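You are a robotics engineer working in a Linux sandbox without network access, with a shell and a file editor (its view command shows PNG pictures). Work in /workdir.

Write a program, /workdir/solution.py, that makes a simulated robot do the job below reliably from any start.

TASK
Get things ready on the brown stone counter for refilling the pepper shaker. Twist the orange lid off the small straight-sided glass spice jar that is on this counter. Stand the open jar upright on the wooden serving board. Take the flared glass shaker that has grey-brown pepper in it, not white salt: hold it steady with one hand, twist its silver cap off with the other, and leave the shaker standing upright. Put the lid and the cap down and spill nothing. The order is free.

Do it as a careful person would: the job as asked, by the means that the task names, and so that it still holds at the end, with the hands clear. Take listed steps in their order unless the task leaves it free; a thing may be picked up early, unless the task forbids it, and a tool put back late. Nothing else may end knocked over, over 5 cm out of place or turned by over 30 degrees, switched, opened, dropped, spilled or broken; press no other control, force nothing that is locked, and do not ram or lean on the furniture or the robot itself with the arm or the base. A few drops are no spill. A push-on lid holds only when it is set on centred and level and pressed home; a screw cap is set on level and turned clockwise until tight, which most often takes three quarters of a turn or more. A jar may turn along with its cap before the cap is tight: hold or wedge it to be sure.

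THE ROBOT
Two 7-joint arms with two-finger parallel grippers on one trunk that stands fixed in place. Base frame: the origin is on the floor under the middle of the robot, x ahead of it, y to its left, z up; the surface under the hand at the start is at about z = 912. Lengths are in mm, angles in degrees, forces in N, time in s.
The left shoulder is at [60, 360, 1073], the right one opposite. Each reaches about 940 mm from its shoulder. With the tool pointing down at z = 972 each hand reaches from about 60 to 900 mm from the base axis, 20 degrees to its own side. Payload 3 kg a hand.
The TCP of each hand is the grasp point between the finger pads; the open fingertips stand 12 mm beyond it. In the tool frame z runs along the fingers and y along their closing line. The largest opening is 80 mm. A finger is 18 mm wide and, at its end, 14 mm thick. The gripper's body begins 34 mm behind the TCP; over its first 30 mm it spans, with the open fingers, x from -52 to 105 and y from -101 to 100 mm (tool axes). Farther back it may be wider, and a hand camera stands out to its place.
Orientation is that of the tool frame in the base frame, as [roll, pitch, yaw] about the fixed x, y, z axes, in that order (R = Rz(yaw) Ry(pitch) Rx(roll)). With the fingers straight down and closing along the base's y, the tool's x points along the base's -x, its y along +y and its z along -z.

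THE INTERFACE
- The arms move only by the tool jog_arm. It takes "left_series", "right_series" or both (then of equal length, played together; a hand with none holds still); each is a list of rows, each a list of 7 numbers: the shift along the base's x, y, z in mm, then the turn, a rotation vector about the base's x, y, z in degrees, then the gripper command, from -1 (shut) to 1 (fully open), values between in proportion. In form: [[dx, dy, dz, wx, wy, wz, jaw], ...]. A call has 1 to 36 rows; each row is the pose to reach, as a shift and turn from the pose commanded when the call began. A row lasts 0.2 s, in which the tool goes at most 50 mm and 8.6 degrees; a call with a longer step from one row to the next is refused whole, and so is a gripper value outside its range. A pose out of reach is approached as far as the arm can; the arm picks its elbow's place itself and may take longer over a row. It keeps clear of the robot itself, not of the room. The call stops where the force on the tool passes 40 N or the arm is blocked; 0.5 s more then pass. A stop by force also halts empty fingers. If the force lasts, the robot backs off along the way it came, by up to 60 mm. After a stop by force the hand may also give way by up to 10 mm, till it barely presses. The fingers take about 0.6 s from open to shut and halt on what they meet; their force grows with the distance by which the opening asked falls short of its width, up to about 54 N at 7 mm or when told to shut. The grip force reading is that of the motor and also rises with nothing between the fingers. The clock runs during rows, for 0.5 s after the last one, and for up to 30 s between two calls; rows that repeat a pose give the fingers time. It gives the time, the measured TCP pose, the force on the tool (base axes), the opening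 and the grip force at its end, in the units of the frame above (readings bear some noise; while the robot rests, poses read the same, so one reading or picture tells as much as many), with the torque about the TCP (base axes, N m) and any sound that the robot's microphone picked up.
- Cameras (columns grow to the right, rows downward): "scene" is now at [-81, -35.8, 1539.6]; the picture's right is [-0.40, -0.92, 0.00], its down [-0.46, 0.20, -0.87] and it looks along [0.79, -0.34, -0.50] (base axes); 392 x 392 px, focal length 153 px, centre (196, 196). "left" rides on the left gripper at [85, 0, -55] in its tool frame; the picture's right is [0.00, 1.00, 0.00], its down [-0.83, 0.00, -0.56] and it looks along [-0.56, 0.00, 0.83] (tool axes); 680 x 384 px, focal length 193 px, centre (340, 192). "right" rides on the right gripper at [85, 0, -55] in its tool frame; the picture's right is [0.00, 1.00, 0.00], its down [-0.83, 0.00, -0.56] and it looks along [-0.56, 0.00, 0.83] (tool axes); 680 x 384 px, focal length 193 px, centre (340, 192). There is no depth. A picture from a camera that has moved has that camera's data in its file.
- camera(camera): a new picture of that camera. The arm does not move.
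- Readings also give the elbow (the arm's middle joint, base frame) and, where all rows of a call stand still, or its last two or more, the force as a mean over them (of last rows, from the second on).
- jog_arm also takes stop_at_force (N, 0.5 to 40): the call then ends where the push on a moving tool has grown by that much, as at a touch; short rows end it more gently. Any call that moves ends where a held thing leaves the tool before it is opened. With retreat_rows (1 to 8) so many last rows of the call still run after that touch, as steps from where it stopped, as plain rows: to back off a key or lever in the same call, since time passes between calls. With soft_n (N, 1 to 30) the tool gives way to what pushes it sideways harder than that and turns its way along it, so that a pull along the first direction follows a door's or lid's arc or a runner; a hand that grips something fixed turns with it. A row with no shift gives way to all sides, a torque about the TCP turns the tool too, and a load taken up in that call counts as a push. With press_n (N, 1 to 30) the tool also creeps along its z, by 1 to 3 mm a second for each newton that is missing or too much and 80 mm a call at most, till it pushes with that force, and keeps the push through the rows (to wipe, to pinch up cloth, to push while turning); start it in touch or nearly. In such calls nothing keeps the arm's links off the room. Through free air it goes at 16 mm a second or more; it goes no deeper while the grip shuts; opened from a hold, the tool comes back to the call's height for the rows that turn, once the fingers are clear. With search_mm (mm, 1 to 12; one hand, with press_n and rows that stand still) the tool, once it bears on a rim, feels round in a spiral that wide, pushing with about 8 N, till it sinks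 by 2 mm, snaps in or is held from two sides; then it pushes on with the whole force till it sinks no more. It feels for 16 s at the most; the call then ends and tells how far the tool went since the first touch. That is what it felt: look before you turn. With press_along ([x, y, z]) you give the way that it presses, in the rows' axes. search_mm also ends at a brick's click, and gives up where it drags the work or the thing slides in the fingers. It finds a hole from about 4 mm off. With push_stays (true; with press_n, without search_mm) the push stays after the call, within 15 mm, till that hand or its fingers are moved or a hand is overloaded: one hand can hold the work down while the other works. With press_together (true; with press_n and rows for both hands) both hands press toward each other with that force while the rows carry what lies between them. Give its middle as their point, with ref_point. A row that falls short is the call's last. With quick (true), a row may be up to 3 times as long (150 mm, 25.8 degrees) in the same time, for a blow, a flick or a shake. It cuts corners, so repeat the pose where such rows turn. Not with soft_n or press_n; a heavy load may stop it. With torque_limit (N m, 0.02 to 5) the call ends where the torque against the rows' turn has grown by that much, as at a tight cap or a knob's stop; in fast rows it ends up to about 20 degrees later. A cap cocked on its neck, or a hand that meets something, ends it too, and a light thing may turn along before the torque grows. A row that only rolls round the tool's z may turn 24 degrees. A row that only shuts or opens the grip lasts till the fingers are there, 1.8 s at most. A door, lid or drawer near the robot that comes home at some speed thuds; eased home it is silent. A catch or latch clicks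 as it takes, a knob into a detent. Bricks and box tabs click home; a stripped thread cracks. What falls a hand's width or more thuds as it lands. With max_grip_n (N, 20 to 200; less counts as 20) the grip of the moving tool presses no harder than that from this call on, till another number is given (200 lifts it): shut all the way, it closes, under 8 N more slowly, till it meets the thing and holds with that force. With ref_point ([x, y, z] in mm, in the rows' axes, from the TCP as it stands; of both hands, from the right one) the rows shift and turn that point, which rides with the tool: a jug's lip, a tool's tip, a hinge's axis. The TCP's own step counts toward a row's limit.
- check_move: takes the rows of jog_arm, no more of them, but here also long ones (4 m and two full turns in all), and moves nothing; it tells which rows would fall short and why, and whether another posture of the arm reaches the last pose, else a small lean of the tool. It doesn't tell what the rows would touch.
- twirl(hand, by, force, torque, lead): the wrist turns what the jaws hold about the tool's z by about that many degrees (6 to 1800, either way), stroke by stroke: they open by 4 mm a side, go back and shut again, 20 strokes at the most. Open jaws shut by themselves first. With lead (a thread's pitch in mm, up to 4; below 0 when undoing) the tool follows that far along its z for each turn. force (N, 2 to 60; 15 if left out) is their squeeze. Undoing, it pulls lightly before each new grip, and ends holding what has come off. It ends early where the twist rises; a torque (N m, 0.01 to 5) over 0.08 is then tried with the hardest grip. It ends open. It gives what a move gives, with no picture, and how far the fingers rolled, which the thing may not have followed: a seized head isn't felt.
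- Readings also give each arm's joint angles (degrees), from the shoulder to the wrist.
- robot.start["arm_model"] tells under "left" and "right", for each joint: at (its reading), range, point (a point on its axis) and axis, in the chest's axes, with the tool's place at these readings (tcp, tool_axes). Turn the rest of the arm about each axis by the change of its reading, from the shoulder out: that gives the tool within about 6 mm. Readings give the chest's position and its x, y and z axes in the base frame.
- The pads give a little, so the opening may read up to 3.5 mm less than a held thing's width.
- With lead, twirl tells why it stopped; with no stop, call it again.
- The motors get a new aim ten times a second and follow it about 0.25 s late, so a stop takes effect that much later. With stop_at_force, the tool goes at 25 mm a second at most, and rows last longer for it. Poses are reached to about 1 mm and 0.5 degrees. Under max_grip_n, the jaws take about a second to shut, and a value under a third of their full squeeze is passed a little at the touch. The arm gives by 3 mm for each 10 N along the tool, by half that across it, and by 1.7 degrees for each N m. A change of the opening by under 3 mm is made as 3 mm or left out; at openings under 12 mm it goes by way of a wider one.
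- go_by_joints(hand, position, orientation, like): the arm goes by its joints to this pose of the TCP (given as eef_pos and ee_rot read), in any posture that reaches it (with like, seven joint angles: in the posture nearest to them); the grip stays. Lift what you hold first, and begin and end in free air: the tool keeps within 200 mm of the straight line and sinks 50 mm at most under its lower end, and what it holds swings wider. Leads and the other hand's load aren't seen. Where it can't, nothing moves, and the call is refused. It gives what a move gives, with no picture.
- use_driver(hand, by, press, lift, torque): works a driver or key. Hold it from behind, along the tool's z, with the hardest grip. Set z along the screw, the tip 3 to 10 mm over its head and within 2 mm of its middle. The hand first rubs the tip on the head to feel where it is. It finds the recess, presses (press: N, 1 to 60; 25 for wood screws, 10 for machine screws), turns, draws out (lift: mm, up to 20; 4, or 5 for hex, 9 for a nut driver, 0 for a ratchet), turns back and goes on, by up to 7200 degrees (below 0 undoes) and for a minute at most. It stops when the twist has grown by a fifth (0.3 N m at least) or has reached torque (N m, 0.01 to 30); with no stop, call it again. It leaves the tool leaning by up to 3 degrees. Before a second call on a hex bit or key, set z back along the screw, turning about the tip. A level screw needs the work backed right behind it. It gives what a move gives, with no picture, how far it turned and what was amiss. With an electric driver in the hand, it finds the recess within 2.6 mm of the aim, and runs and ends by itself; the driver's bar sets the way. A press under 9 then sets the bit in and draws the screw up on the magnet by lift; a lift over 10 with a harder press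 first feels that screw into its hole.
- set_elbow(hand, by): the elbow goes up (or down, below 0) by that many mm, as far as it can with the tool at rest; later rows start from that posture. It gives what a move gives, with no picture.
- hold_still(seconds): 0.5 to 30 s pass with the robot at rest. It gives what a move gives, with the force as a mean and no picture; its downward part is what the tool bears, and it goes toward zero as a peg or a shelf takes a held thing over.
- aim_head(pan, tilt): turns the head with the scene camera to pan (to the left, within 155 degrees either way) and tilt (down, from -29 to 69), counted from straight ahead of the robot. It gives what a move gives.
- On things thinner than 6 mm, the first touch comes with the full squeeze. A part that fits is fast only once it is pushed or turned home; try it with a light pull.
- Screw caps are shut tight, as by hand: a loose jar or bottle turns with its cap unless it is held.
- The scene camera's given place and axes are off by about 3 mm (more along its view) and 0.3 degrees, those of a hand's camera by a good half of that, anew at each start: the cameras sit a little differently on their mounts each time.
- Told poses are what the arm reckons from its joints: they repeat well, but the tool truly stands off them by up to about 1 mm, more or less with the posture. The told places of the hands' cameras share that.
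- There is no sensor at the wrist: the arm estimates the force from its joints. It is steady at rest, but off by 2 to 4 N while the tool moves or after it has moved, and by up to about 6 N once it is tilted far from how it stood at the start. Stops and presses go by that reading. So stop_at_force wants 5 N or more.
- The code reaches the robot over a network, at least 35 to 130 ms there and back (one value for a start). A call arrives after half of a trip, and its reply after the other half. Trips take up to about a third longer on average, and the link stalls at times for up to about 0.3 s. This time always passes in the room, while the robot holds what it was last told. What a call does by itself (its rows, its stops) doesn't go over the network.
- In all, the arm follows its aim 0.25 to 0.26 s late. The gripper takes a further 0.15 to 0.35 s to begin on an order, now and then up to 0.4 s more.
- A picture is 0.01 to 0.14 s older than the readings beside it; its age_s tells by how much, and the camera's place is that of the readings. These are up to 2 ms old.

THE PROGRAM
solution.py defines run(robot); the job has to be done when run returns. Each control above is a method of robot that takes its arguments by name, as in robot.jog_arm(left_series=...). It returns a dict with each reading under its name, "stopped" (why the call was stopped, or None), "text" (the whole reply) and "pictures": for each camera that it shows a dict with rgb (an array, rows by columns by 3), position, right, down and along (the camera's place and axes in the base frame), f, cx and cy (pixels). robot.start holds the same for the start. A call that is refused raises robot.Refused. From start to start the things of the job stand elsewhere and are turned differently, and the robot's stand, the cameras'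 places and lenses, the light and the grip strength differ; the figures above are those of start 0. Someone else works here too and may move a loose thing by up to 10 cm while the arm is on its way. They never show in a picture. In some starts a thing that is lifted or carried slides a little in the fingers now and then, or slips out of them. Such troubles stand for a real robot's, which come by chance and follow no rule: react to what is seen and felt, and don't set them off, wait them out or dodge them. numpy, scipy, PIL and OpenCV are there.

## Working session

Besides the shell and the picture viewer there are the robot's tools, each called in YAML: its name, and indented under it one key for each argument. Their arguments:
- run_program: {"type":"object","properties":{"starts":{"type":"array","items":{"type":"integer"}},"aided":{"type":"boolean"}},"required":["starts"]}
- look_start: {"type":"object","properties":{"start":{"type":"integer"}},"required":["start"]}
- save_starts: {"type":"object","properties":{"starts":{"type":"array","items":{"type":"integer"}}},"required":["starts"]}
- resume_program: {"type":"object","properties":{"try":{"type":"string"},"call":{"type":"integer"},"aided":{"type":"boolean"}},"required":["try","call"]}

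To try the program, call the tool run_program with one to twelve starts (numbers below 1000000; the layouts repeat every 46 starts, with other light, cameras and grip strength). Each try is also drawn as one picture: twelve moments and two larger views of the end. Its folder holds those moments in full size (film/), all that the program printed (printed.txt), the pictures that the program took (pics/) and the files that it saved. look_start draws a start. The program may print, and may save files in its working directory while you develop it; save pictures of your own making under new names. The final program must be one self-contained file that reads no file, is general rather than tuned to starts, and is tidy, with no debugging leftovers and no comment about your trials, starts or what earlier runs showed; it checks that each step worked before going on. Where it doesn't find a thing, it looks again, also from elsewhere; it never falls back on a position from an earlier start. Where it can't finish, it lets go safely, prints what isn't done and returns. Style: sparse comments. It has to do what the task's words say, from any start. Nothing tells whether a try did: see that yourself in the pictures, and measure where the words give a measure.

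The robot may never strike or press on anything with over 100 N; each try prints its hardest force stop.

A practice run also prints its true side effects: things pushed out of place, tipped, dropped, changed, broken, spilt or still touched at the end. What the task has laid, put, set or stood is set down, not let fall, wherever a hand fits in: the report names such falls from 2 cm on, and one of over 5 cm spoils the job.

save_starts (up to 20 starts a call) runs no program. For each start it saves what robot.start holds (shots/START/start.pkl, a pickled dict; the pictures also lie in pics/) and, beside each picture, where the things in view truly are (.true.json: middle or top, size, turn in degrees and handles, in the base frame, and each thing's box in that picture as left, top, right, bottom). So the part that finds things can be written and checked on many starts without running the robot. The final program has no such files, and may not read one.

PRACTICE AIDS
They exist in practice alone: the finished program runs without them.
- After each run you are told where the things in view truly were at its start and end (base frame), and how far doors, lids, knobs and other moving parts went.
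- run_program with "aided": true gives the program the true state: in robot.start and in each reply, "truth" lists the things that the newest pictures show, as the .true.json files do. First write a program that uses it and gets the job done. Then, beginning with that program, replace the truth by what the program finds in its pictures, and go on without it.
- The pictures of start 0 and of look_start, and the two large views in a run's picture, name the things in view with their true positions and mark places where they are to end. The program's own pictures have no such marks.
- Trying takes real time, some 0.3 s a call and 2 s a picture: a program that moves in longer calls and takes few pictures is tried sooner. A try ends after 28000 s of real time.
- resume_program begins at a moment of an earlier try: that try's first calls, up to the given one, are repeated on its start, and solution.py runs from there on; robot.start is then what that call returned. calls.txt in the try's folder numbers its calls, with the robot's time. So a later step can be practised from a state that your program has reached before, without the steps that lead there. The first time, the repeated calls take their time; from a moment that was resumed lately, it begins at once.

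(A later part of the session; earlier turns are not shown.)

```bash
cd /workdir/dev; cat p3.py
```

```text
# The job

WAITING = pose_at((240, -190, COUNTER + 33), 56)
WAITING_ELBOW = 1320.0
HOLDING_JOINTS = [-10, -40, 75, 130, -135, 25, -185]
STROKE = (-50, 110)
MATCH = {"orange": 0.3, "holes": 0.35, "mouth": 0.2}


def backed(holds, by=48):
    """The left hand's poses drawn back along its fingers."""
    return holds - by * np.concatenate([(turning(holds) @ POINTING_RIGHT)[..., 2], 0 * holds[..., 3:]], -1)


class Job:
    def __init__(self, robot):
        self.robot = robot
        self.readings = dict(robot.start)
        self.left = Hand(robot, "left", POINTING_RIGHT, self.readings)
        self.right = Hand(robot, "right", POINTING_DOWN, self.readings)
        self.mount = mount_error(View.of(robot.start["pictures"]["right"]), self.right.pose[:3], self.right.axes)
        self.scene = self.heights = self.space = self.corner = self.bare = self.load = None
        self.places, self.homes, self.holds, self.failed_holds = {}, {}, {}, []
        self.opened, self.laid, self.sighted = set(), set(), set()
        self.strokes, self.surveys = Counter(), 0

    # Knowing where things are

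    def look(self):
        return View.of(self.robot.camera(camera="right")["pictures"]["right"], self.right.axes @ self.mount)

    def sweep(self, x, ys, z, tilt=0.0):
        views = []
        for y in ys:
            self.right.go(pose_at((x, y, z), 0, tilt))
            views.append(self.look())
        return views

    def survey(self):
        """Map the counter, from a little elsewhere each time."""
        def mapped():
            heights = height_map(sweeps)
            front, wing = (WAITING[0] + 62, -400) if self.corner is None else self.corner + [-10, 20]
            heights[(GRID[..., 0] < front) & (GRID[..., 1] > wing)] = 0
            return heights

        shift = 17.0 * (self.surveys % 3)
        self.surveys += 1
        if self.space is not None:
            self.travel(pose_at((380 + shift, -40 - shift, SURVEY_HEIGHT)))
        sweeps = [self.sweep(380 + shift, np.arange(-40, -680, -48) - shift, SURVEY_HEIGHT)]
        edge, wing = inner_corner(mapped()) if self.corner is None else self.corner
        ys = np.arange(wing + 10, -30, 48) + shift / 2
        self.right.go(pose_at((400, ys[0], SURVEY_HEIGHT)))
        sweeps.append(self.sweep(edge + 200 - shift, ys, SURVEY_HEIGHT))
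        sweeps.append(self.sweep(edge + 180 + shift, ys[-2::-1], SURVEY_HEIGHT + 10, -25))
        self.take_in(Scene(sum(sweeps, []), mapped()))

    def take_in(self, scene):
        self.scene, self.heights, self.sighted = scene, scene.heights.copy(), set()
        for vessel in (JAR, SHAKER):
            for thing in (vessel.open, vessel.cover) if vessel in self.opened else (vessel.shut,):
                top = scene.find(thing) if thing is vessel.shut else self.track(thing)
                if top is not None:
                    self.sighted.add(thing)
                    self.places[thing] = top
                    self.homes.setdefault(vessel, top)
                if thing is not vessel.shut:
                    self.mark(self.places[thing] + 5 * UP, thing.radius + 3)
        if self.corner is None:
            self.corner = inner_corner(scene.heights)
        self.update_space()
        if self.bare is None:
            self.bare = np.maximum(*self.space.free.values()) > 0
        for home in self.homes.values():
            self.bare |= length(GRID - home[:2]) < 55

    def track(self, thing):
        """The top of a cover or an open vessel, or None: the nearest likely thing where nothing else stood."""
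        last = self.places[thing]
        rivals = [top for other, top in self.places.items()
                  if other is not thing and (thing in COVERS or other not in COVERS)]
        tops = [top for top in self.scene.candidates(thing, last)
                if length(top - last) < (350 if self.bare[cell_of(top[:2])] else 15)
                and all(length(top[:2] - rival[:2]) > 25 for rival in rivals)]
        return min(tops, key=lambda top: length(top - last), default=None)

    def search(self, thing):
        for _ in range(2):
            self.survey()
            if thing in self.sighted:
                return
        raise Trouble(f"the {thing.name} isn't to be found")

    def seen(self, thing, guess):
        """Where the thing's top is in new pictures, or None. Clear glass takes several."""
        views, here = [self.look()], self.right.pose
        if thing.top == "mouth":
            for turn in (-35, 35):
                pose = here + [0, 0, 0, turn, 0]
                if self.space.room(between(here, pose, 8), 80).min() > 15:
                    self.right.go(pose, rest=1)
                    views.append(self.look())
            self.right.go(here)
        top, score = locate(views, thing, guess, self.scene.colour, 14)
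        return top if score > MATCH[thing.top] else None

    def mark(self, top, radius, heights=None):
        heights = self.heights if heights is None else heights
        near = length(GRID - top[:2]) <= radius
        heights[near] = np.maximum(heights[near], top[2])

    def without(self, thing, top):
        heights = self.heights.copy()
        heights[(length(GRID - top[:2]) < thing.radius + 21) & (heights < top[2] + 18)] = COUNTER
        return np.where(self.scene.plank & (heights == COUNTER), BOARD, heights)

    def erase(self, thing, top):
        self.heights = self.without(thing, top)
        self.scene.wood |= self.scene.plank & (length(GRID - top[:2]) < thing.radius + 12)
        self.update_space()

    def note(self, thing, top):
        self.places[thing] = top
        self.mark(top + 5 * UP, thing.radius + 3)
        self.update_space()

    def update_space(self):
        heights = self.heights.copy()
        if self.left.opening == 0:
            balls = np.vstack([hand_balls(56), (-88, 0, -207, 60)])
            for centre, radius in zip(placed(balls, self.left.pose, POINTING_RIGHT), balls[:, 3]):
                self.mark(centre + radius * UP, radius, heights)
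        self.space = Space(heights, self.scene, self.corner)

    # Choosing

    def column(self, poses, opening):
        """The room for the hand from these poses up to where it hovers."""
        return self.space.room(np.linspace(poses, at_level(poses, HOVER_HEIGHT), 4), opening).min(0)

    def choose_grasp(self, thing, top, tilts, opening=80):
        point = top - (thing.height - thing.grip) * UP
        poses = np.array([pose_at(point, yaw, tilt) for yaw in range(-90, 151, 10) for tilt in tilts])
        room = self.column(poses, opening)
        cost = 3 * np.maximum(MARGIN - room, 0) + 0.8 * abs(poses[:, 4]) + 0.03 * abs(poses[:, 3] - azimuth(point))
        if room[cost.argmin()] < 2:
            raise Trouble(f"there is no room for the hand at the {thing.name}")
        return poses[cost.argmin()]

    def choose_hold(self, vessel, top):
        """The left hand's pose at the front edge for holding the vessel, and how awkward it is."""
        space = Space(self.without(vessel.shut, top), self.scene, self.corner)
        (edge, wing), radius = self.corner, vessel.shut.radius
        ys = np.arange(wing + STOVE - 160, max(wing + 160, -335), -10)
        y, straighter, shallower = (a.ravel() for a in np.meshgrid(ys, (0, 7), (0, 6, 12, 18)))
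        slant = 22 - 0.08 * (y + 130) - straighter
        # The left camera hangs in front of the slab, which bounds how far in the fingers get.
        depth = 80 * np.cos(np.radians(slant)) - 14 * np.sin(np.radians(slant)) - 17 - shallower
        holds = np.stack(np.broadcast_arrays(edge + depth, y, WAITING[2], 90 - slant, 0), -1)
        balls = hand_balls(80)
        approach = np.concatenate([np.linspace(holds, backed(holds), 3), np.linspace(backed(holds), WAITING, 8)])
        twists = np.array([at_level(holds, COUNTER + vessel.shut.height - 2.5) * [1, 1, 1, 0, 0]] * 9)
        twists[..., 3] = azimuth(holds) + np.linspace(*STROKE, 9)[:, None]
        rooms = np.array([(space.at(placed(balls, approach, POINTING_RIGHT)) - balls[:, 3]).min((0, 2)),
                          space.room(twists, 56).min(0),
                          space.at(at_height(holds, COUNTER + 12)) - radius,
                          depth - radius])
        cost = (0.5 * (np.maximum(14 - rooms, 0) ** 2).sum(0) + 0.5 * shallower + 2.5 * straighter
                + 0.1 * length(holds[:, :2] - top[:2]) + 0.15 * abs(y + 210))
        cost += sum(40 * (span(holds, failed) < 30) for failed in self.failed_holds)
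        cost += 1000 * ((rooms.min(0) < 0) | (depth < radius + 3))
        return holds[cost.argmin()], cost.min()

    def choose_station(self, thing, hold, roadmap):
        goals = np.array([pose_at(at_height(hold, COUNTER + thing.grip), yaw, roadmap.axes[4][0])
                          for yaw in roadmap.axes[3]])
        return goals[(4 * np.maximum(MARGIN - self.column(goals, 80), 0) + 0.05 * roadmap.cost(goals)).argmin()]

    def choose_spot(self, thing, tilts, roadmap=None):
        """The right hand's pose for putting a cover or an open vessel down for good."""
        level, margin = (BOARD, 45) if thing is JAR.open else (COUNTER, 60)
        free, spots, here = self.space.free[level].ravel(), GRID.reshape(-1, 2), self.right.pose[:2]
        cost = 0.3 * np.maximum(margin - free, 0) ** 2 + 0.1 * length(spots - here)
        if level == COUNTER:
            x, y = (spots - self.corner).T
            cost += np.minimum(120 - x, 200 - abs(y - 270)).clip(0)
        if thing in COVERS:
            ends = [self.homes.get(SHAKER), self.places.get(JAR.shut), GRID[self.scene.plank].mean(0)]
            detours = [length(spots - here) + length(spots - end[:2]) - length(here - end[:2])
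                       for end in ends if end is not None]
            cost += np.maximum(130 - np.min(detours, 0), 0)
        if thing is SHAKER.open:
            away = length(spots - self.homes[SHAKER][:2])
            cost += 0.3 * away + 10 * np.maximum(away - 200, 0)
        order = [k for k in cost.argsort() if free[k] > thing.radius + 4][:2400]
        if not order:
            raise Trouble(f"there is no free place for the {thing.name}")
        order = order[::1 + len(order) // 600]
        poses = np.array([[(*spot, level + thing.grip, yaw, tilt) for yaw in range(-60, 136, 15) for tilt in tilts]
                          for spot in spots[order]])
        room = self.column(poses, 80)
        cost = cost[order, None] + 4 * np.maximum(MARGIN - room, 0) + 0.4 * abs(poses[..., 4]) + 1000 * (room < 4)
        if roadmap is not None:
            cost = cost + 0.05 * roadmap.cost(poses)
        if (room < 4).all():
            raise Trouble(f"there is no room for the hand to set the {thing.name} down")
        return poses[np.unravel_index(cost.argmin(), cost.shape)]

    def plan(self, thing, start, hold=None):
        """The way of a thing from the hand's pose `start` to the holding place, or else to its own."""
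        roadmap = Roadmap(self.space, start, start[4], thing.width, thing)
        if hold is None:
            return roadmap.way(self.choose_spot(thing, roadmap.axes[4], roadmap))
        return roadmap.way(self.choose_station(thing, hold, roadmap))

    # Doing

    def get_ready(self):
        right = self.right
        right.grip(80)
        right.go(at_level(right.pose, max(right.pose[2], SURVEY_HEIGHT)), pose_at((400, -480, SURVEY_HEIGHT)))
        self.readings.update(self.robot.go_by_joints(
            hand="left", position=[280, -180, 1160], orientation=[0, 90, -42], like=HOLDING_JOINTS))
        self.left.settle()
        self.park_left()

    def park_left(self, *via):
        """The raised elbow keeps the left arm off the trunk."""
        self.left.go(*via, WAITING, step=20)
        self.left.raise_elbow(WAITING_ELBOW - self.left.read("elbow")[2])

    def travel(self, goal):
        """Take the empty right hand to a pose at or above the hovering height."""
        right = self.right
        way = [at_level(right.pose, max(right.pose[2], HOVER_HEIGHT)), goal]
        if self.space.room(between(*way, 40), 80).min() < 20:
            way = Roadmap(self.space, way[0], goal[4], 80).way(goal)
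        right.go(*way, rest=1)

    def take(self, thing, grasp):
        """Come down on a thing and grip it; true if it is as wide as it should be."""
        right, opening = self.right, self.right.opening
        if right.creep(grasp):
            right.grip(0)
            if right.holds(thing.width) or thing in COVERS and right.loaded():
                self.load = thing
                return True
            right.grip(opening)
        right.go(at_level(right.pose, HOVER_HEIGHT), step=15)
        return False

    def pick(self, thing):
        """Grip a thing that stands free; false if it isn't where it was seen."""
        right, top = self.right, self.places[thing]
        self.erase(thing, top)
        grasp = self.choose_grasp(thing, top, (0,) if thing in COVERS else range(-30, 31, 10))
        self.travel(at_level(grasp, HOVER_HEIGHT))
        for height in (min(top[2] + 46, HOVER_HEIGHT), top[2] + 26):
            right.go(at_level(grasp, right.pose[2]), at_level(grasp, height), rest=1)
            found = self.seen(thing, top)
            if found is None and thing in SHUT:
                return False
            top = top if found is None else found
            grasp[:2] = top[:2]
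        right.go(at_level(grasp, top[2] + 18))
        return self.take(thing, grasp)

    def carry(self, way):
        """Take the load along the way; where it slips or is held up, only to the nearest free place."""
        def borne(pose):
            return max(free[cell_of(pose[:2])] for free in self.space.free.values()) > self.load.radius

        right, width = self.right, self.right.read("width")
        stages = [stage for a, b in zip([right.pose, *way], way)
                  for stage in np.linspace(a, b, 2 + int(span(a, b) // 90))[1:]]
        if not all(right.loaded() and right.creep(stage, 5, 12) and right.holds(width, 2) for stage in stages):
            if right.loaded() and not borne(right.pose):
                refuge = min(filter(borne, stages), key=lambda stage: span(stage, right.pose), default=way[-1])
                right.creep(raised(right.pose, 15))
                right.creep(at_level(refuge, right.pose[2]), 5, 12)

    def set_down(self):
        """Lower the load till it is borne, let go and rise; tells where its top should be."""
        right, thing, level = self.right, self.load, self.scene.level(self.right.pose)
        if right.loaded():
            right.creep(at_level(right.pose, COUNTER + thing.grip - 6), 1, 6)
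            if right.pose[2] < COUNTER + thing.grip + 10:
                level = COUNTER
            right.grip(min(thing.width + 20, 80))
        self.load = None
        self.places[thing] = top = at_height(right.pose, level + thing.height)
        right.go(at_level(right.pose, max(top[2] + 28, right.pose[2] + 20)), step=10, rest=1)
        right.grip(80)
        return top

    def deliver(self, way):
        """Carry the load along the way and set it down; true if it got to the end. Open vessels await the survey."""
        thing = self.load
        self.carry(way)
        kept = self.right.loaded()
        top = self.set_down()
        if not kept or length(top[:2] - way[-1, :2]) > 8:
            return False
        if thing.top != "mouth":
            top = self.seen(thing, top)
            if top is None or thing in SHUT and length(top[:2] - way[-1, :2]) > 8:
                return False
        self.note(thing, top)
        return True

    def shift(self, thing, hold=None):
        """Bring a thing to the holding place or its own, and take it up again if it slips or was moved."""
        for _ in range(5):
            if (self.load or self.pick(thing)) and self.deliver(self.plan(thing, self.right.pose, hold)):
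                return
            print(f"Setback: the {thing.name} was missed or slipped on the way")
            self.search(thing)
        raise Trouble(f"the {thing.name} didn't get to its place")

    def measure(self, thing, top):
        """The top of a shut vessel at the holding place, from two sides; None if no cover shows there."""
        origins, sights = [], []
        if length(self.right.pose[:2] - top[:2]) > 15 or self.right.pose[4]:
            self.travel(pose_at(at_height(top, HOVER_HEIGHT), azimuth(top) + 40))
        for twist in (40, STROKE[0]):
            self.right.go(pose_at(top + 30 * UP, azimuth(top) + twist), rest=1)
            view = self.look()
            point, score = locate([view], thing, top, self.scene.colour, 14)
            if score < MATCH[thing.top]:
                return None
            origins.append(view.position)
            sights.append(point - view.position)
        return crossing(origins, sights)

    def steady(self, vessel, hold):
        """Grip the standing vessel with the left hand."""
        left, top = self.left, self.measure(vessel.shut, self.places[vessel.shut])
        if top is None:
            raise Trouble(f"the {vessel.shut.name} isn't where it was put")
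        hold = pose_at(at_height(top, hold[2]), hold[3])
        left.go(backed(hold), step=25)
        if not left.creep(hold):
            raise Trouble("the left hand met something")
        left.grip(0)
        if not left.holds(vessel.barrel):
            raise Trouble(f"the left hand didn't get the {vessel.shut.name}")
        self.update_space()

    def fetch(self, vessel):
        """Get the vessel into the left hand. Once held, it isn't moved again: its cover may be loose."""
        top, hold = self.places[vessel.shut], self.holds.get(vessel)
        if hold is None or length(hold[:2] - top[:2]) > 15:
            hold, cost = self.choose_hold(vessel, top)
            if cost > 1000:
                raise Trouble(f"there is no room to hold the {vessel.shut.name}")
            self.shift(vessel.shut, hold)
        try:
            self.steady(vessel, hold)
        except Trouble:
            self.failed_holds.append(hold)
            raise
        self.holds[vessel] = hold

    def grip_cover(self, cover, pose):
        right = self.right
        right.grip(cover.width + 16)
        right.go(pose)
        right.grip(0)
        if not right.holds(cover.width):
            raise Trouble(f"the {cover.name} wasn't gripped")

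    def lift_cover(self, goal):
        """Try the gripped cover with a light pull; true if it follows and comes clear."""
        right = self.right
        pose, before = right.pose, right.read("eef_pos")[2]
        right.go(raised(pose, 5), rest=2)
        if right.read("eef_pos")[2] - before > 4 and right.creep(goal, 4, 12):
            return True
        right.go(pose)
        return False

    def unscrew(self, vessel, top):
        """Twist the cover till it lifts off; tells its way to a free place. One that has been off is only lifted."""
        cover = vessel.cover
        first, last = (pose_at(top - (cover.height - cover.grip) * UP, azimuth(top) + twist) for twist in STROKE)
        if cover in self.places:
            for pose in raised(np.linspace(first, last, 5), 3):
                way = self.plan(cover, pose)
                self.grip_cover(cover, pose)
                if self.lift_cover(way[0]):
                    return way
        else:
            way = self.plan(cover, last)
            for stroke in range(8):
                rise = min(1.3 * stroke, 3)
                self.grip_cover(cover, raised(first, rise))
                self.right.go(raised(last, rise + 1.3), rest=1)
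                if not self.left.holds(vessel.barrel):
                    raise Trouble(f"the {vessel.shut.name} left the holding hand")
                self.strokes[vessel] += 1
                if self.strokes[vessel] > 1 and self.lift_cover(way[0]):
                    return way
        raise Trouble(f"the {cover.name} doesn't come off")

    def uncover(self, vessel):
        """Take the cover off and lay it down, again if it drops back on; tells where the mouth is."""
        top = self.measure(vessel.shut, self.places.pop(vessel.shut))
        if top is None:
            raise Trouble(f"the {vessel.shut.name} isn't in the holding hand")
        mouth = at_height(top, COUNTER + vessel.open.height)
        self.erase(vessel.shut, top)
        self.note(vessel.open, mouth)
        for _ in range(3):
            way = self.unscrew(vessel, top)
            self.opened.add(vessel)
            self.load, self.places[vessel.cover] = vessel.cover, top
            if self.deliver(way):
                self.laid.add(vessel.cover)
                return mouth
            print(f"Setback: the {vessel.cover.name} slipped on the way")
            if self.measure(vessel.shut, top) is None:
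                self.survey()
                return mouth
            self.opened.remove(vessel)
        raise Trouble(f"the {vessel.cover.name} stays on")

    def take_over(self, thing, top):
        """Grip the open vessel with the right hand before the left lets go."""
        opening = thing.width + 14
        tilt = self.choose_spot(thing, (0, -10, -20))[4] if thing is JAR.open else 0
        self.erase(thing, top)
        grasp = self.choose_grasp(thing, top, (tilt,), opening)
        self.travel(at_level(grasp, HOVER_HEIGHT))
        self.right.grip(opening)
        if not self.take(thing, grasp):
            raise Trouble(f"the {thing.name} wasn't gripped")
        self.withdraw_left()

    def withdraw_left(self):
        left = self.left
        if span(left.pose, WAITING) > 10:
            left.grip(80)
            self.park_left(backed(left.pose))
            self.update_space()

    def withdraw_right(self):
        right = self.right
        if self.load:
            self.set_down()
        elif right.opening == 0:
            right.grip(min(right.read("width") + 16, 80))
        right.go(at_level(right.pose, max(right.pose[2], HOVER_HEIGHT)), step=15)
        right.grip(80)

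    def let_go(self):
        """Free both hands. The right one keeps a held vessel standing till the left one has gone."""
        left, right = self.left, self.right
        self.withdraw_right()
        try:
            if left.loaded():
                self.travel(at_level(left.pose, HOVER_HEIGHT))
                right.grip(58)
                if right.creep(at_level(right.pose, COUNTER + 100)):
                    right.grip(0)
        finally:
            self.withdraw_left()
            self.withdraw_right()

    def in_place(self, vessel):
        if vessel.open not in self.sighted:
            return False
        spot = self.places[vessel.open][:2]
        if vessel is JAR:
            return inset(self.scene.plank)[cell_of(spot)] > 12
        return length(spot - self.homes[vessel][:2]) < 230

    def pending(self):
        """The things that still have to be moved, by the latest survey."""
        things = [v.open if v in self.opened else v.shut for v in (JAR, SHAKER) if not self.in_place(v)]
        return things + [v.cover for v in self.opened if v.cover not in self.laid]

    def effort(self, thing):
        if thing not in self.sighted:
            return 3000
        if thing in SHUT:
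            return 50 + self.choose_hold(SHUT[thing], self.places[thing])[1]
        return 20 * (thing in COVERS)

    def attend(self, thing):
        if thing not in self.sighted:
            raise Trouble(f"the {thing.name} isn't to be found")
        if thing in SHUT:
            vessel, thing = SHUT[thing], SHUT[thing].open
            self.fetch(vessel)
            self.take_over(thing, self.uncover(vessel))
        self.shift(thing)
        self.laid.add(thing)


def run(robot):
    job = Job(robot)
    pending, setbacks = SHUT, Counter()
    try:
        job.get_ready()
        for _ in range(12):
            thing = None
            try:
                job.survey()
                pending = job.pending()
                hopeful = [t for t in pending if setbacks[t] < 3]
                if not hopeful:
                    break
                thing = min(hopeful, key=lambda t: job.effort(t) + 200 * setbacks[t])
                job.attend(thing)
            except (Trouble, robot.Refused) as trouble:
                print("Setback:", trouble)
                setbacks[thing] += 1
                job.let_go()
                if setbacks[None] == 3:
                    break
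    except (Trouble, robot.Refused) as trouble:
        print("Stopped:", trouble)
    for thing in pending:
        print(f"Not done: the {thing.name}", "isn't open" if thing in SHUT else "isn't known to be in its place")
    if not pending:
        print("Done: both are open, and the jar stands on the board.")
```

```bash
cd /workdir; grep -n "" runs/031_start145/log.txt | sed -n 1,140p | cut -c1-220; ls runs/031_start145
```

```text
1:1 t 1.6 R [297.9, -426.9, 1252.7] yaw 0 w 80.1 g 0.1 F [0.0, 0.1, -0.1] swing -58 | w 80.1  
2:2 t 3.4 R [399.5, -480.0, 1229.4] yaw 0 w 80.1 g 0.1 F [-1.6, -0.7, 0.3] swing -55 | w 80.1  
3:3 t 9.7 L [280.1, -180.2, 1159.8] yaw -68 w 80.1 g 0.1 F [1.8, 2.7, -0.6] q [  -7  -40   73  132 -136   21 -182] | w 80.1  
4:4 t 13.7 L [239.3, -189.6, 945.1] yaw -35 w 80.1 g 0.1 F [3.9, 2.7, 0.2] q [ -27  -47  112  134 -109   42 -184] | w 80.1  
5:   ELBOW 5 q [ -27  -47  112  134 -109   42 -184] -> q [ -40  -32  126  135 -115   57 -190] [-54.9, 175.0, 1316.0] 
6:== survey
7:   corner [ 372.5 -485. ] {'spice jar': array([ 550.8, -185.2, 1015. ]), 'pepper shaker': array([ 450.1, -478.9, 1014.4])}
8:   choose_hold (([ 419.2, -210. , 945. ,  61.6,  0. ]), np.float64(13.393765368170797))  0.3s
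9:   choose_hold (([ 419.2, -210. , 945. ,  61.6,  0. ]), np.float64(27.069500456337796))  0.2s
10:== attend spice jar
11:   choose_hold (([ 419.2, -210. , 945. ,  61.6,  0. ]), np.float64(13.393765368170797))  0.2s
12:== shift spice jar
13:== pick spice jar
14:   choose_grasp [ 550.8 -185.2 992.  20.   0. ] room 28 0.0s
15:73 t 77.8 R [550.5, -184.6, 1059.9] yaw 20 w 80.1 g 0.0 F [-0.6, -0.3, 0.2] swing -3 | w 80.1  
16:74 t 79.0 R [550.5, -184.8, 1060.1] yaw 20 w 80.1 g 0.1 F [-0.6, -0.3, 0.2] swing -3 | w 80.1  
17:   locate (([ 548. , -183.6, 1015. ]), 0.7547425031661987) spice jar moved 3.2 0.0s
18:76 t 80.4 R [547.7, -184.0, 1040.7] yaw 20 w 80.1 g 0.0 F [0.6, -0.2, 0.2] swing -2 | w 80.1  
19:   locate (([ 547.6, -183.6, 1015. ]), 0.755635678768158) spice jar moved 0.4 0.0s
20:78 t 81.4 R [547.8, -183.8, 1033.0] yaw 20 w 80.1 g 0.1 F [0.0, -0.7, 0.7] swing -2 | w 80.1  
21:79 t 83.8 R [547.6, -183.4, 991.8] yaw 20 w 80.1 g 0.1 F [-0.7, -0.2, -0.1] swing 1 | w 80.1  
22:80 t 85.8 R [547.7, -183.5, 991.9] yaw 20 w 41.1 g 42.6 F [-0.7, -0.1, -0.2] swing 1 | w 80.1  
23:   way [[548, -184, 999, 20, 0], [419, -210, 999, 15, 0]] room 28 0.0s
24:== carry
25:81 t 87.8 R [547.2, -183.5, 999.3] yaw 20 w 41.1 g 42.9 F [-0.8, 0.1, -2.2] swing -0 | w 80.1  
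26:82 t 91.2 R [484.1, -196.7, 999.5] yaw 18 w 38.4 g 43.5 F [1.0, 0.6, -0.6] swing -6 | w 80.1  
27:== set_down
28:83 t 92.7 R [484.0, -196.8, 999.5] yaw 18 w 38.4 g 43.1 F [0.3, 0.3, -0.6] swing -6 | w 80.1 STOP stopped in row 4 (right hand): the force on the tool changed by as much as was asked; the  
29:84 t 94.3 R [484.0, -196.8, 999.5] yaw 18 w 62.4 g 0.3 F [0.3, 0.4, -0.8] swing -6 | w 80.1  
30:85 t 96.5 R [483.5, -196.6, 1042.7] yaw 18 w 62.4 g 0.0 F [0.0, -0.3, -1.2] swing -8 | w 80.1  
31:86 t 98.0 R [483.5, -196.6, 1042.7] yaw 18 w 80.1 g 0.0 F [0.0, -0.3, -1.2] swing -8 | w 80.1  
32:== search spice jar
33:== survey
34:   ELBOW 105 swing -106 -> swing -84 [-77.1, -413.1, 1364.1] 
35:   ELBOW 110 swing -107 -> swing 1 [-25.9, -314.0, 1385.0] 
36:   corner [ 372.5 -485. ] {'spice jar': array([ 488.8, -196.3, 1015. ]), 'pepper shaker': array([ 450.4, -480.5, 1014.4])}
37:== pick spice jar
38:   choose_grasp [ 488.8 -196.3 992.  20.   0. ] room 28 0.0s
39:157 t 157.7 R [487.8, -196.4, 1060.1] yaw 20 w 80.1 g 0.0 F [-0.8, 0.2, 0.4] swing 30 | w 80.1  
40:158 t 158.9 R [487.9, -196.6, 1060.1] yaw 20 w 80.1 g 0.1 F [-0.7, 0.2, 0.4] swing 30 | w 80.1  
41:   locate (([ 488.4, -194.7, 1015. ]), 0.8134565353393555) spice jar moved 1.6 0.0s
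42:160 t 160.3 R [487.6, -194.2, 1040.8] yaw 20 w 80.1 g 0.0 F [-0.5, -0.3, 0.1] swing 28 | w 80.1  
43:   locate (([ 489.2, -194.7, 1015. ]), 0.8036762475967407) spice jar moved 0.8 0.0s
44:162 t 161.3 R [488.6, -194.4, 1033.0] yaw 20 w 80.1 g 0.1 F [-0.4, 0.5, 0.5] swing 26 | w 80.1  
45:163 t 163.7 R [488.5, -194.3, 991.6] yaw 20 w 80.1 g 0.2 F [-1.5, 0.8, 1.0] swing 19 | w 80.1  
46:164 t 165.6 R [488.7, -194.3, 991.9] yaw 20 w 41.1 g 41.5 F [-1.1, 0.6, 0.9] swing 18 | w 80.1  
47:   way [[489, -195, 999, 20, 0], [419, -210, 999, 15, 0]] room 28 0.0s
48:== carry
49:165 t 167.7 R [488.8, -194.4, 998.5] yaw 20 w 41.1 g 42.1 F [-1.4, 0.7, -1.2] swing 20 | w 80.1  
50:166 t 171.3 R [418.2, -210.0, 999.0] yaw 15 w 41.1 g 42.3 F [-0.3, -0.3, -1.3] swing 45 | w 80.1  
51:== set_down
52:167 t 173.7 R [418.5, -210.2, 994.1] yaw 15 w 41.1 g 42.0 F [-1.2, -1.3, -0.4] swing 44 | w 80.1 STOP stopped in row 8 (right hand): the force on the tool changed by as much as was asked; the  
53:168 t 175.3 R [418.5, -210.2, 994.1] yaw 15 w 62.1 g 0.1 F [-1.2, -1.2, -0.5] swing 44 | w 80.1  
54:169 t 177.7 R [418.7, -210.3, 1042.8] yaw 15 w 62.1 g 0.1 F [-0.1, 0.0, -1.6] swing 50 | w 80.1  
55:170 t 179.4 R [418.7, -210.3, 1042.7] yaw 15 w 80.1 g 0.0 F [-0.1, 0.0, -1.5] swing 50 | w 80.1  
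56:   locate (([ 418.9, -209.8, 1015. ]), 0.8284526467323303) spice jar moved 0.6 0.0s
57:== steady
58:172 t 182.8 R [419.4, -209.7, 1060.2] yaw 62 w 80.1 g 0.0 F [-0.1, -0.5, -0.4] swing 27 | w 80.1  
59:173 t 183.9 R [418.6, -209.6, 1044.9] yaw 62 w 80.1 g 0.1 F [-0.2, 0.5, -0.5] swing 27 | w 80.1  
60:   locate (([ 418.5, -209. , 1015. ]), 0.8364855647087097) spice jar moved 0.9 0.0s
61:175 t 188.5 R [418.6, -209.8, 1045.2] yaw -27 w 80.1 g 0.0 F [-0.8, -1.1, -1.2] swing 69 | w 80.1  
62:   locate (([ 418.1, -210.2, 1015. ]), 0.8457909822463989) spice jar moved 0.9 0.0s
63:   measure [ 417.9 -209.9 1015.7]  0.1s
64:177 t 191.1 L [376.1, -186.9, 945.3] yaw 102 w 80.1 g 0.1 F [2.5, 3.5, -1.2] q [ -56  -39  125  127 -123   49 -183] | w 80.1  
65:178 t 193.7 L [417.8, -209.1, 945.0] yaw 106 w 80.1 g 0.1 F [2.4, 2.1, -1.0] q [ -63  -44  126  119 -125   45 -182] | w 80.1  
66:179 t 195.6 L [417.7, -209.3, 945.1] yaw 110 w 42.3 g 42.9 F [2.9, 1.4, -1.0] q [ -63  -44  126  119 -125   45 -182] | w 80.1  
67:== uncover
68:180 t 200.3 R [419.0, -209.4, 1045.3] yaw 62 w 80.1 g 0.2 F [-0.7, 0.3, 0.7] swing 26 | w 42.3  
69:   locate (([ 419.7, -207.4, 1015. ]), 0.8504641056060791) spice jar moved 2.5 0.0s
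70:182 t 205.0 R [418.9, -209.6, 1045.3] yaw -28 w 80.1 g 0.2 F [-1.0, 0.3, -1.2] swing 73 | w 42.3  
71:   locate (([ 418.9, -209. , 1015. ]), 0.8602336645126343) spice jar moved 0.8 0.0s
72:   measure [ 418.8 -208.6 1015.9]  0.1s
73:== unscrew
74:   choose_spot [ 580. -420.  927.5  75.   0. ] room 28 0.1s
75:   way [[419, -209, 1040, 133, 0], [462, -262, 1040, 135, 0], [534, -370, 934, 90, 0], [580, -420, 934, 75, 0]] room 15 0.0s
76:184 t 208.2 R [418.8, -209.6, 1045.2] yaw -28 w 54.0 g 0.1 F [-1.0, 0.3, -1.3] swing 72 | w 42.3  
77:185 t 209.2 R [418.7, -208.3, 1013.3] yaw -28 w 54.0 g 0.0 F [-1.3, -0.2, -0.5] swing 67 | w 42.3  
78:186 t 210.9 R [418.8, -208.8, 1013.6] yaw -28 w 37.8 g 42.6 F [-1.2, -0.5, -0.6] swing 67 | w 42.3  
79:187 t 218.3 R [418.4, -208.6, 1015.6] yaw 133 w 37.8 g 42.9 F [-1.7, -0.5, 2.3] swing -3 | w 42.3  
80:188 t 220.0 R [418.6, -208.6, 1014.4] yaw 133 w 53.7 g 0.0 F [-1.1, 0.1, -0.4] swing -3 | w 42.0  
81:189 t 227.0 R [418.7, -208.4, 1015.1] yaw -27 w 53.7 g 0.0 F [-0.6, -0.8, -0.5] swing 67 | w 42.0  
82:190 t 229.1 R [418.6, -208.7, 1015.1] yaw -27 w 38.1 g 42.9 F [-0.8, -1.2, -0.7] swing 65 | w 42.3  
83:191 t 236.3 R [419.0, -208.3, 1016.3] yaw 132 w 38.1 g 42.4 F [-1.2, -1.2, -1.0] swing 1 | w 42.0  
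84:192 t 237.6 R [418.9, -208.4, 1021.0] yaw 132 w 38.1 g 43.3 F [-1.4, -0.7, -1.3] swing 1 | w 42.0  
85:193 t 239.2 R [418.5, -208.6, 1040.1] yaw 132 w 38.1 g 42.8 F [-1.4, 0.9, -1.0] swing 0 | w 42.0  
86:== carry
87:194 t 240.1 R [418.4, -208.6, 1039.8] yaw 132 w 38.1 g 43.1 F [-1.4, 1.0, -0.9] swing 0 | w 42.0  
88:195 t 243.5 R [462.2, -262.0, 1039.3] yaw 134 w 38.1 g 42.8 F [-0.4, 0.6, 0.1] swing -12 | w 42.0  
89:196 t 246.8 R [485.9, -297.5, 1004.6] yaw 120 w 38.1 g 42.7 F [-0.8, 0.1, -0.6] swing -11 | w 42.0  
90:197 t 250.0 R [510.0, -334.0, 969.3] yaw 105 w 38.1 g 42.8 F [-1.7, 0.0, 0.6] swing -7 | w 42.0  
91:198 t 253.2 R [533.8, -370.1, 934.2] yaw 90 w 38.1 g 42.9 F [-1.2, -0.9, -0.7] swing -0 | w 42.0  
92:199 t 256.9 R [580.2, -420.5, 934.4] yaw 75 w 38.1 g 42.9 F [-0.3, 0.0, 0.3] swing 9 | w 42.0  
93:== set_down
94:200 t 259.8 R [580.2, -420.2, 927.5] yaw 75 w 38.1 g 42.9 F [-0.1, -0.5, -0.1] swing 10 | w 42.0 STOP stopped in row 11 (right hand): the force on the tool changed by as much as was asked; the 
95:201 t 261.4 R [580.2, -420.2, 927.6] yaw 75 w 58.2 g 0.0 F [-0.1, -0.5, -0.4] swing 10 | w 42.0  
96:202 t 263.3 R [579.6, -420.2, 958.2] yaw 75 w 58.2 g 0.1 F [-0.1, -1.3, -1.0] swing 5 | w 42.0  
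97:203 t 264.9 R [579.7, -419.9, 958.2] yaw 75 w 80.1 g 0.1 F [-0.6, -1.2, -0.7] swing 6 | w 42.0  
98:   locate (([ 589.4, -421. , 930. ]), 0.74544358253479) lid moved 9.2 0.1s
99:== take_over open spice jar
100:   choose_spot [ 645. -110. 1006. -60.  0.] room 28 0.0s
101:   choose_grasp [ 418.8 -208.6 986.  -30.   0. ] room 19 0.0s
102:205 t 271.7 R [418.7, -208.3, 1060.2] yaw -30 w 80.1 g 0.0 F [-0.3, -0.5, -1.0] swing 43 | w 42.0  
103:206 t 273.5 R [418.8, -208.3, 1060.2] yaw -30 w 56.1 g 0.0 F [-0.2, -0.4, -1.2] swing 43 | w 42.0  
104:207 t 277.2 R [418.6, -208.1, 986.5] yaw -30 w 56.1 g 0.0 F [-0.9, -0.7, 0.4] swing 36 | w 42.0  
105:208 t 278.8 R [418.2, -208.4, 985.9] yaw -30 w 42.6 g 42.7 F [-0.9, -2.1, 0.3] swing 36 | w 42.3  
106:209 t 280.4 L [418.0, -209.1, 945.1] yaw 112 w 80.1 g 0.1 F [2.9, 2.9, -0.9] q [ -63  -44  126  119 -125   45 -182] | w 42.6  
107:210 t 284.1 L [239.7, -189.4, 945.2] yaw -23 w 80.1 g 0.0 F [5.8, 2.9, -2.6] q [ -40  -32  126  135 -114   56 -190] | w 42.6  
108:   ELBOW 211 q [ -40  -32  126  135 -114   56 -190] -> q [ -43  -30  129  135 -116   58 -190] [-44.1, 174.9, 1321.1] 
109:== shift open spice jar
110:   choose_spot [ 645. -110. 1006. -30.  0.] room 28 0.0s
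111:   way [[419, -209, 993, -30, 0], [570, -106, 993, -30, 0], [570, -106, 1018, -30, 0], [642, -106, 1018, -30, 0], [645, -110, 1018, -30, 0]] room 21 0.0s
112:== carry
113:212 t 288.0 R [418.6, -208.3, 993.0] yaw -30 w 42.6 g 43.4 F [-0.7, 0.7, -2.4] swing 36 | w 80.1  
114:213 t 291.2 R [469.0, -174.3, 992.8] yaw -30 w 42.6 g 43.0 F [-0.8, -0.7, -1.7] swing 21 | w 80.1  
115:214 t 294.5 R [519.3, -139.3, 993.4] yaw -30 w 42.6 g 43.0 F [-1.2, 0.1, -2.1] swing 1 | w 80.1  
116:215 t 297.7 R [570.4, -105.8, 992.8] yaw -30 w 42.6 g 42.8 F [-0.8, -0.7, -1.4] swing -17 | w 80.1  
117:216 t 299.4 R [569.7, -105.8, 1018.0] yaw -30 w 42.6 g 43.0 F [-1.6, -0.4, -2.3] swing -13 | w 80.1  
118:217 t 303.0 R [641.5, -106.1, 1017.6] yaw -30 w 42.6 g 42.6 F [-0.8, 0.6, -1.3] swing -26 | w 80.1  
119:218 t 303.8 R [645.1, -109.8, 1018.1] yaw -30 w 42.6 g 42.7 F [-0.6, 0.1, -1.5] swing -25 | w 80.1  
120:== set_down
121:219 t 307.8 R [644.9, -109.8, 1005.6] yaw -30 w 42.6 g 42.9 F [-1.0, -0.8, -0.4] swing -27 | w 80.1 STOP stopped in row 17 (right hand): the force on the tool changed by as much as was asked; the 
122:220 t 309.1 R [644.9, -109.8, 1005.6] yaw -30 w 61.5 g 0.0 F [-1.1, -0.8, -0.5] swing -27 | w 80.1  
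123:221 t 311.7 R [645.2, -109.1, 1060.1] yaw -30 w 61.5 g 0.0 F [-1.2, 0.1, -0.6] swing -23 | w 80.1  
124:222 t 313.3 R [645.2, -109.2, 1060.1] yaw -30 w 79.5 g 0.0 F [-1.2, 0.0, -0.5] swing -23 | w 80.1  
125:== survey
126:   locate (([ 643.3, -109. , 1012. ]), 0.4625491499900818) open spice jar moved 1.8 0.4s
127:   locate (([ 648.1, -107.4, 1032. ]), 0.44234320521354675) open spice jar moved 4.0 0.6s
128:   corner [ 372.5 -485. ] {'pepper shaker': array([ 451. , -481. , 1014.4]), 'open spice jar': array([ 648.1, -107.4, 1032. ]), 'lid': array([ 591.8, -423.4,  930. ])}
129:   choose_hold (([ 419.2, -210. , 945. ,  61.6,  0. ]), np.float64(27.285171965625842))  0.4s
130:== attend pepper shaker
131:   choose_hold (([ 419.2, -210. , 945. ,  61.6,  0. ]), np.float64(27.285171965625842))  0.4s
132:== shift pepper shaker
133:== pick pepper shaker
134:   choose_grasp [ 451. -481. 1010. -50.  0.] room 27 0.0s
135:291 t 376.8 R [450.8, -480.5, 1060.6] yaw -50 w 79.5 g 0.0 F [-1.8, -0.9, -1.0] swing -26 | w 80.1  
136:292 t 378.1 R [450.9, -480.5, 1060.5] yaw -50 w 79.5 g 0.0 F [-1.7, -1.0, -1.1] swing -26 | w 80.1  
137:   locate (([ 449.8, -479. , 1014.4]), 0.6009904742240906) pepper shaker moved 2.3 0.0s
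138:294 t 379.6 R [449.7, -478.7, 1040.8] yaw -50 w 79.5 g 0.0 F [-0.9, -0.1, -1.0] swing -24 | w 80.1  
139:   locate (([ 449.8, -479. , 1014.4]), 0.5796563625335693) pepper shaker moved 0.0 0.0s
140:296 t 380.6 R [449.9, -478.5, 1032.7] yaw -50 w 79.5 g 0.1 F [-0.6, 0.7, 0.0] swing -24 | w 80.1  
calls.txt
film
film.png
log.txt
pics
printed.txt
solution.py
```

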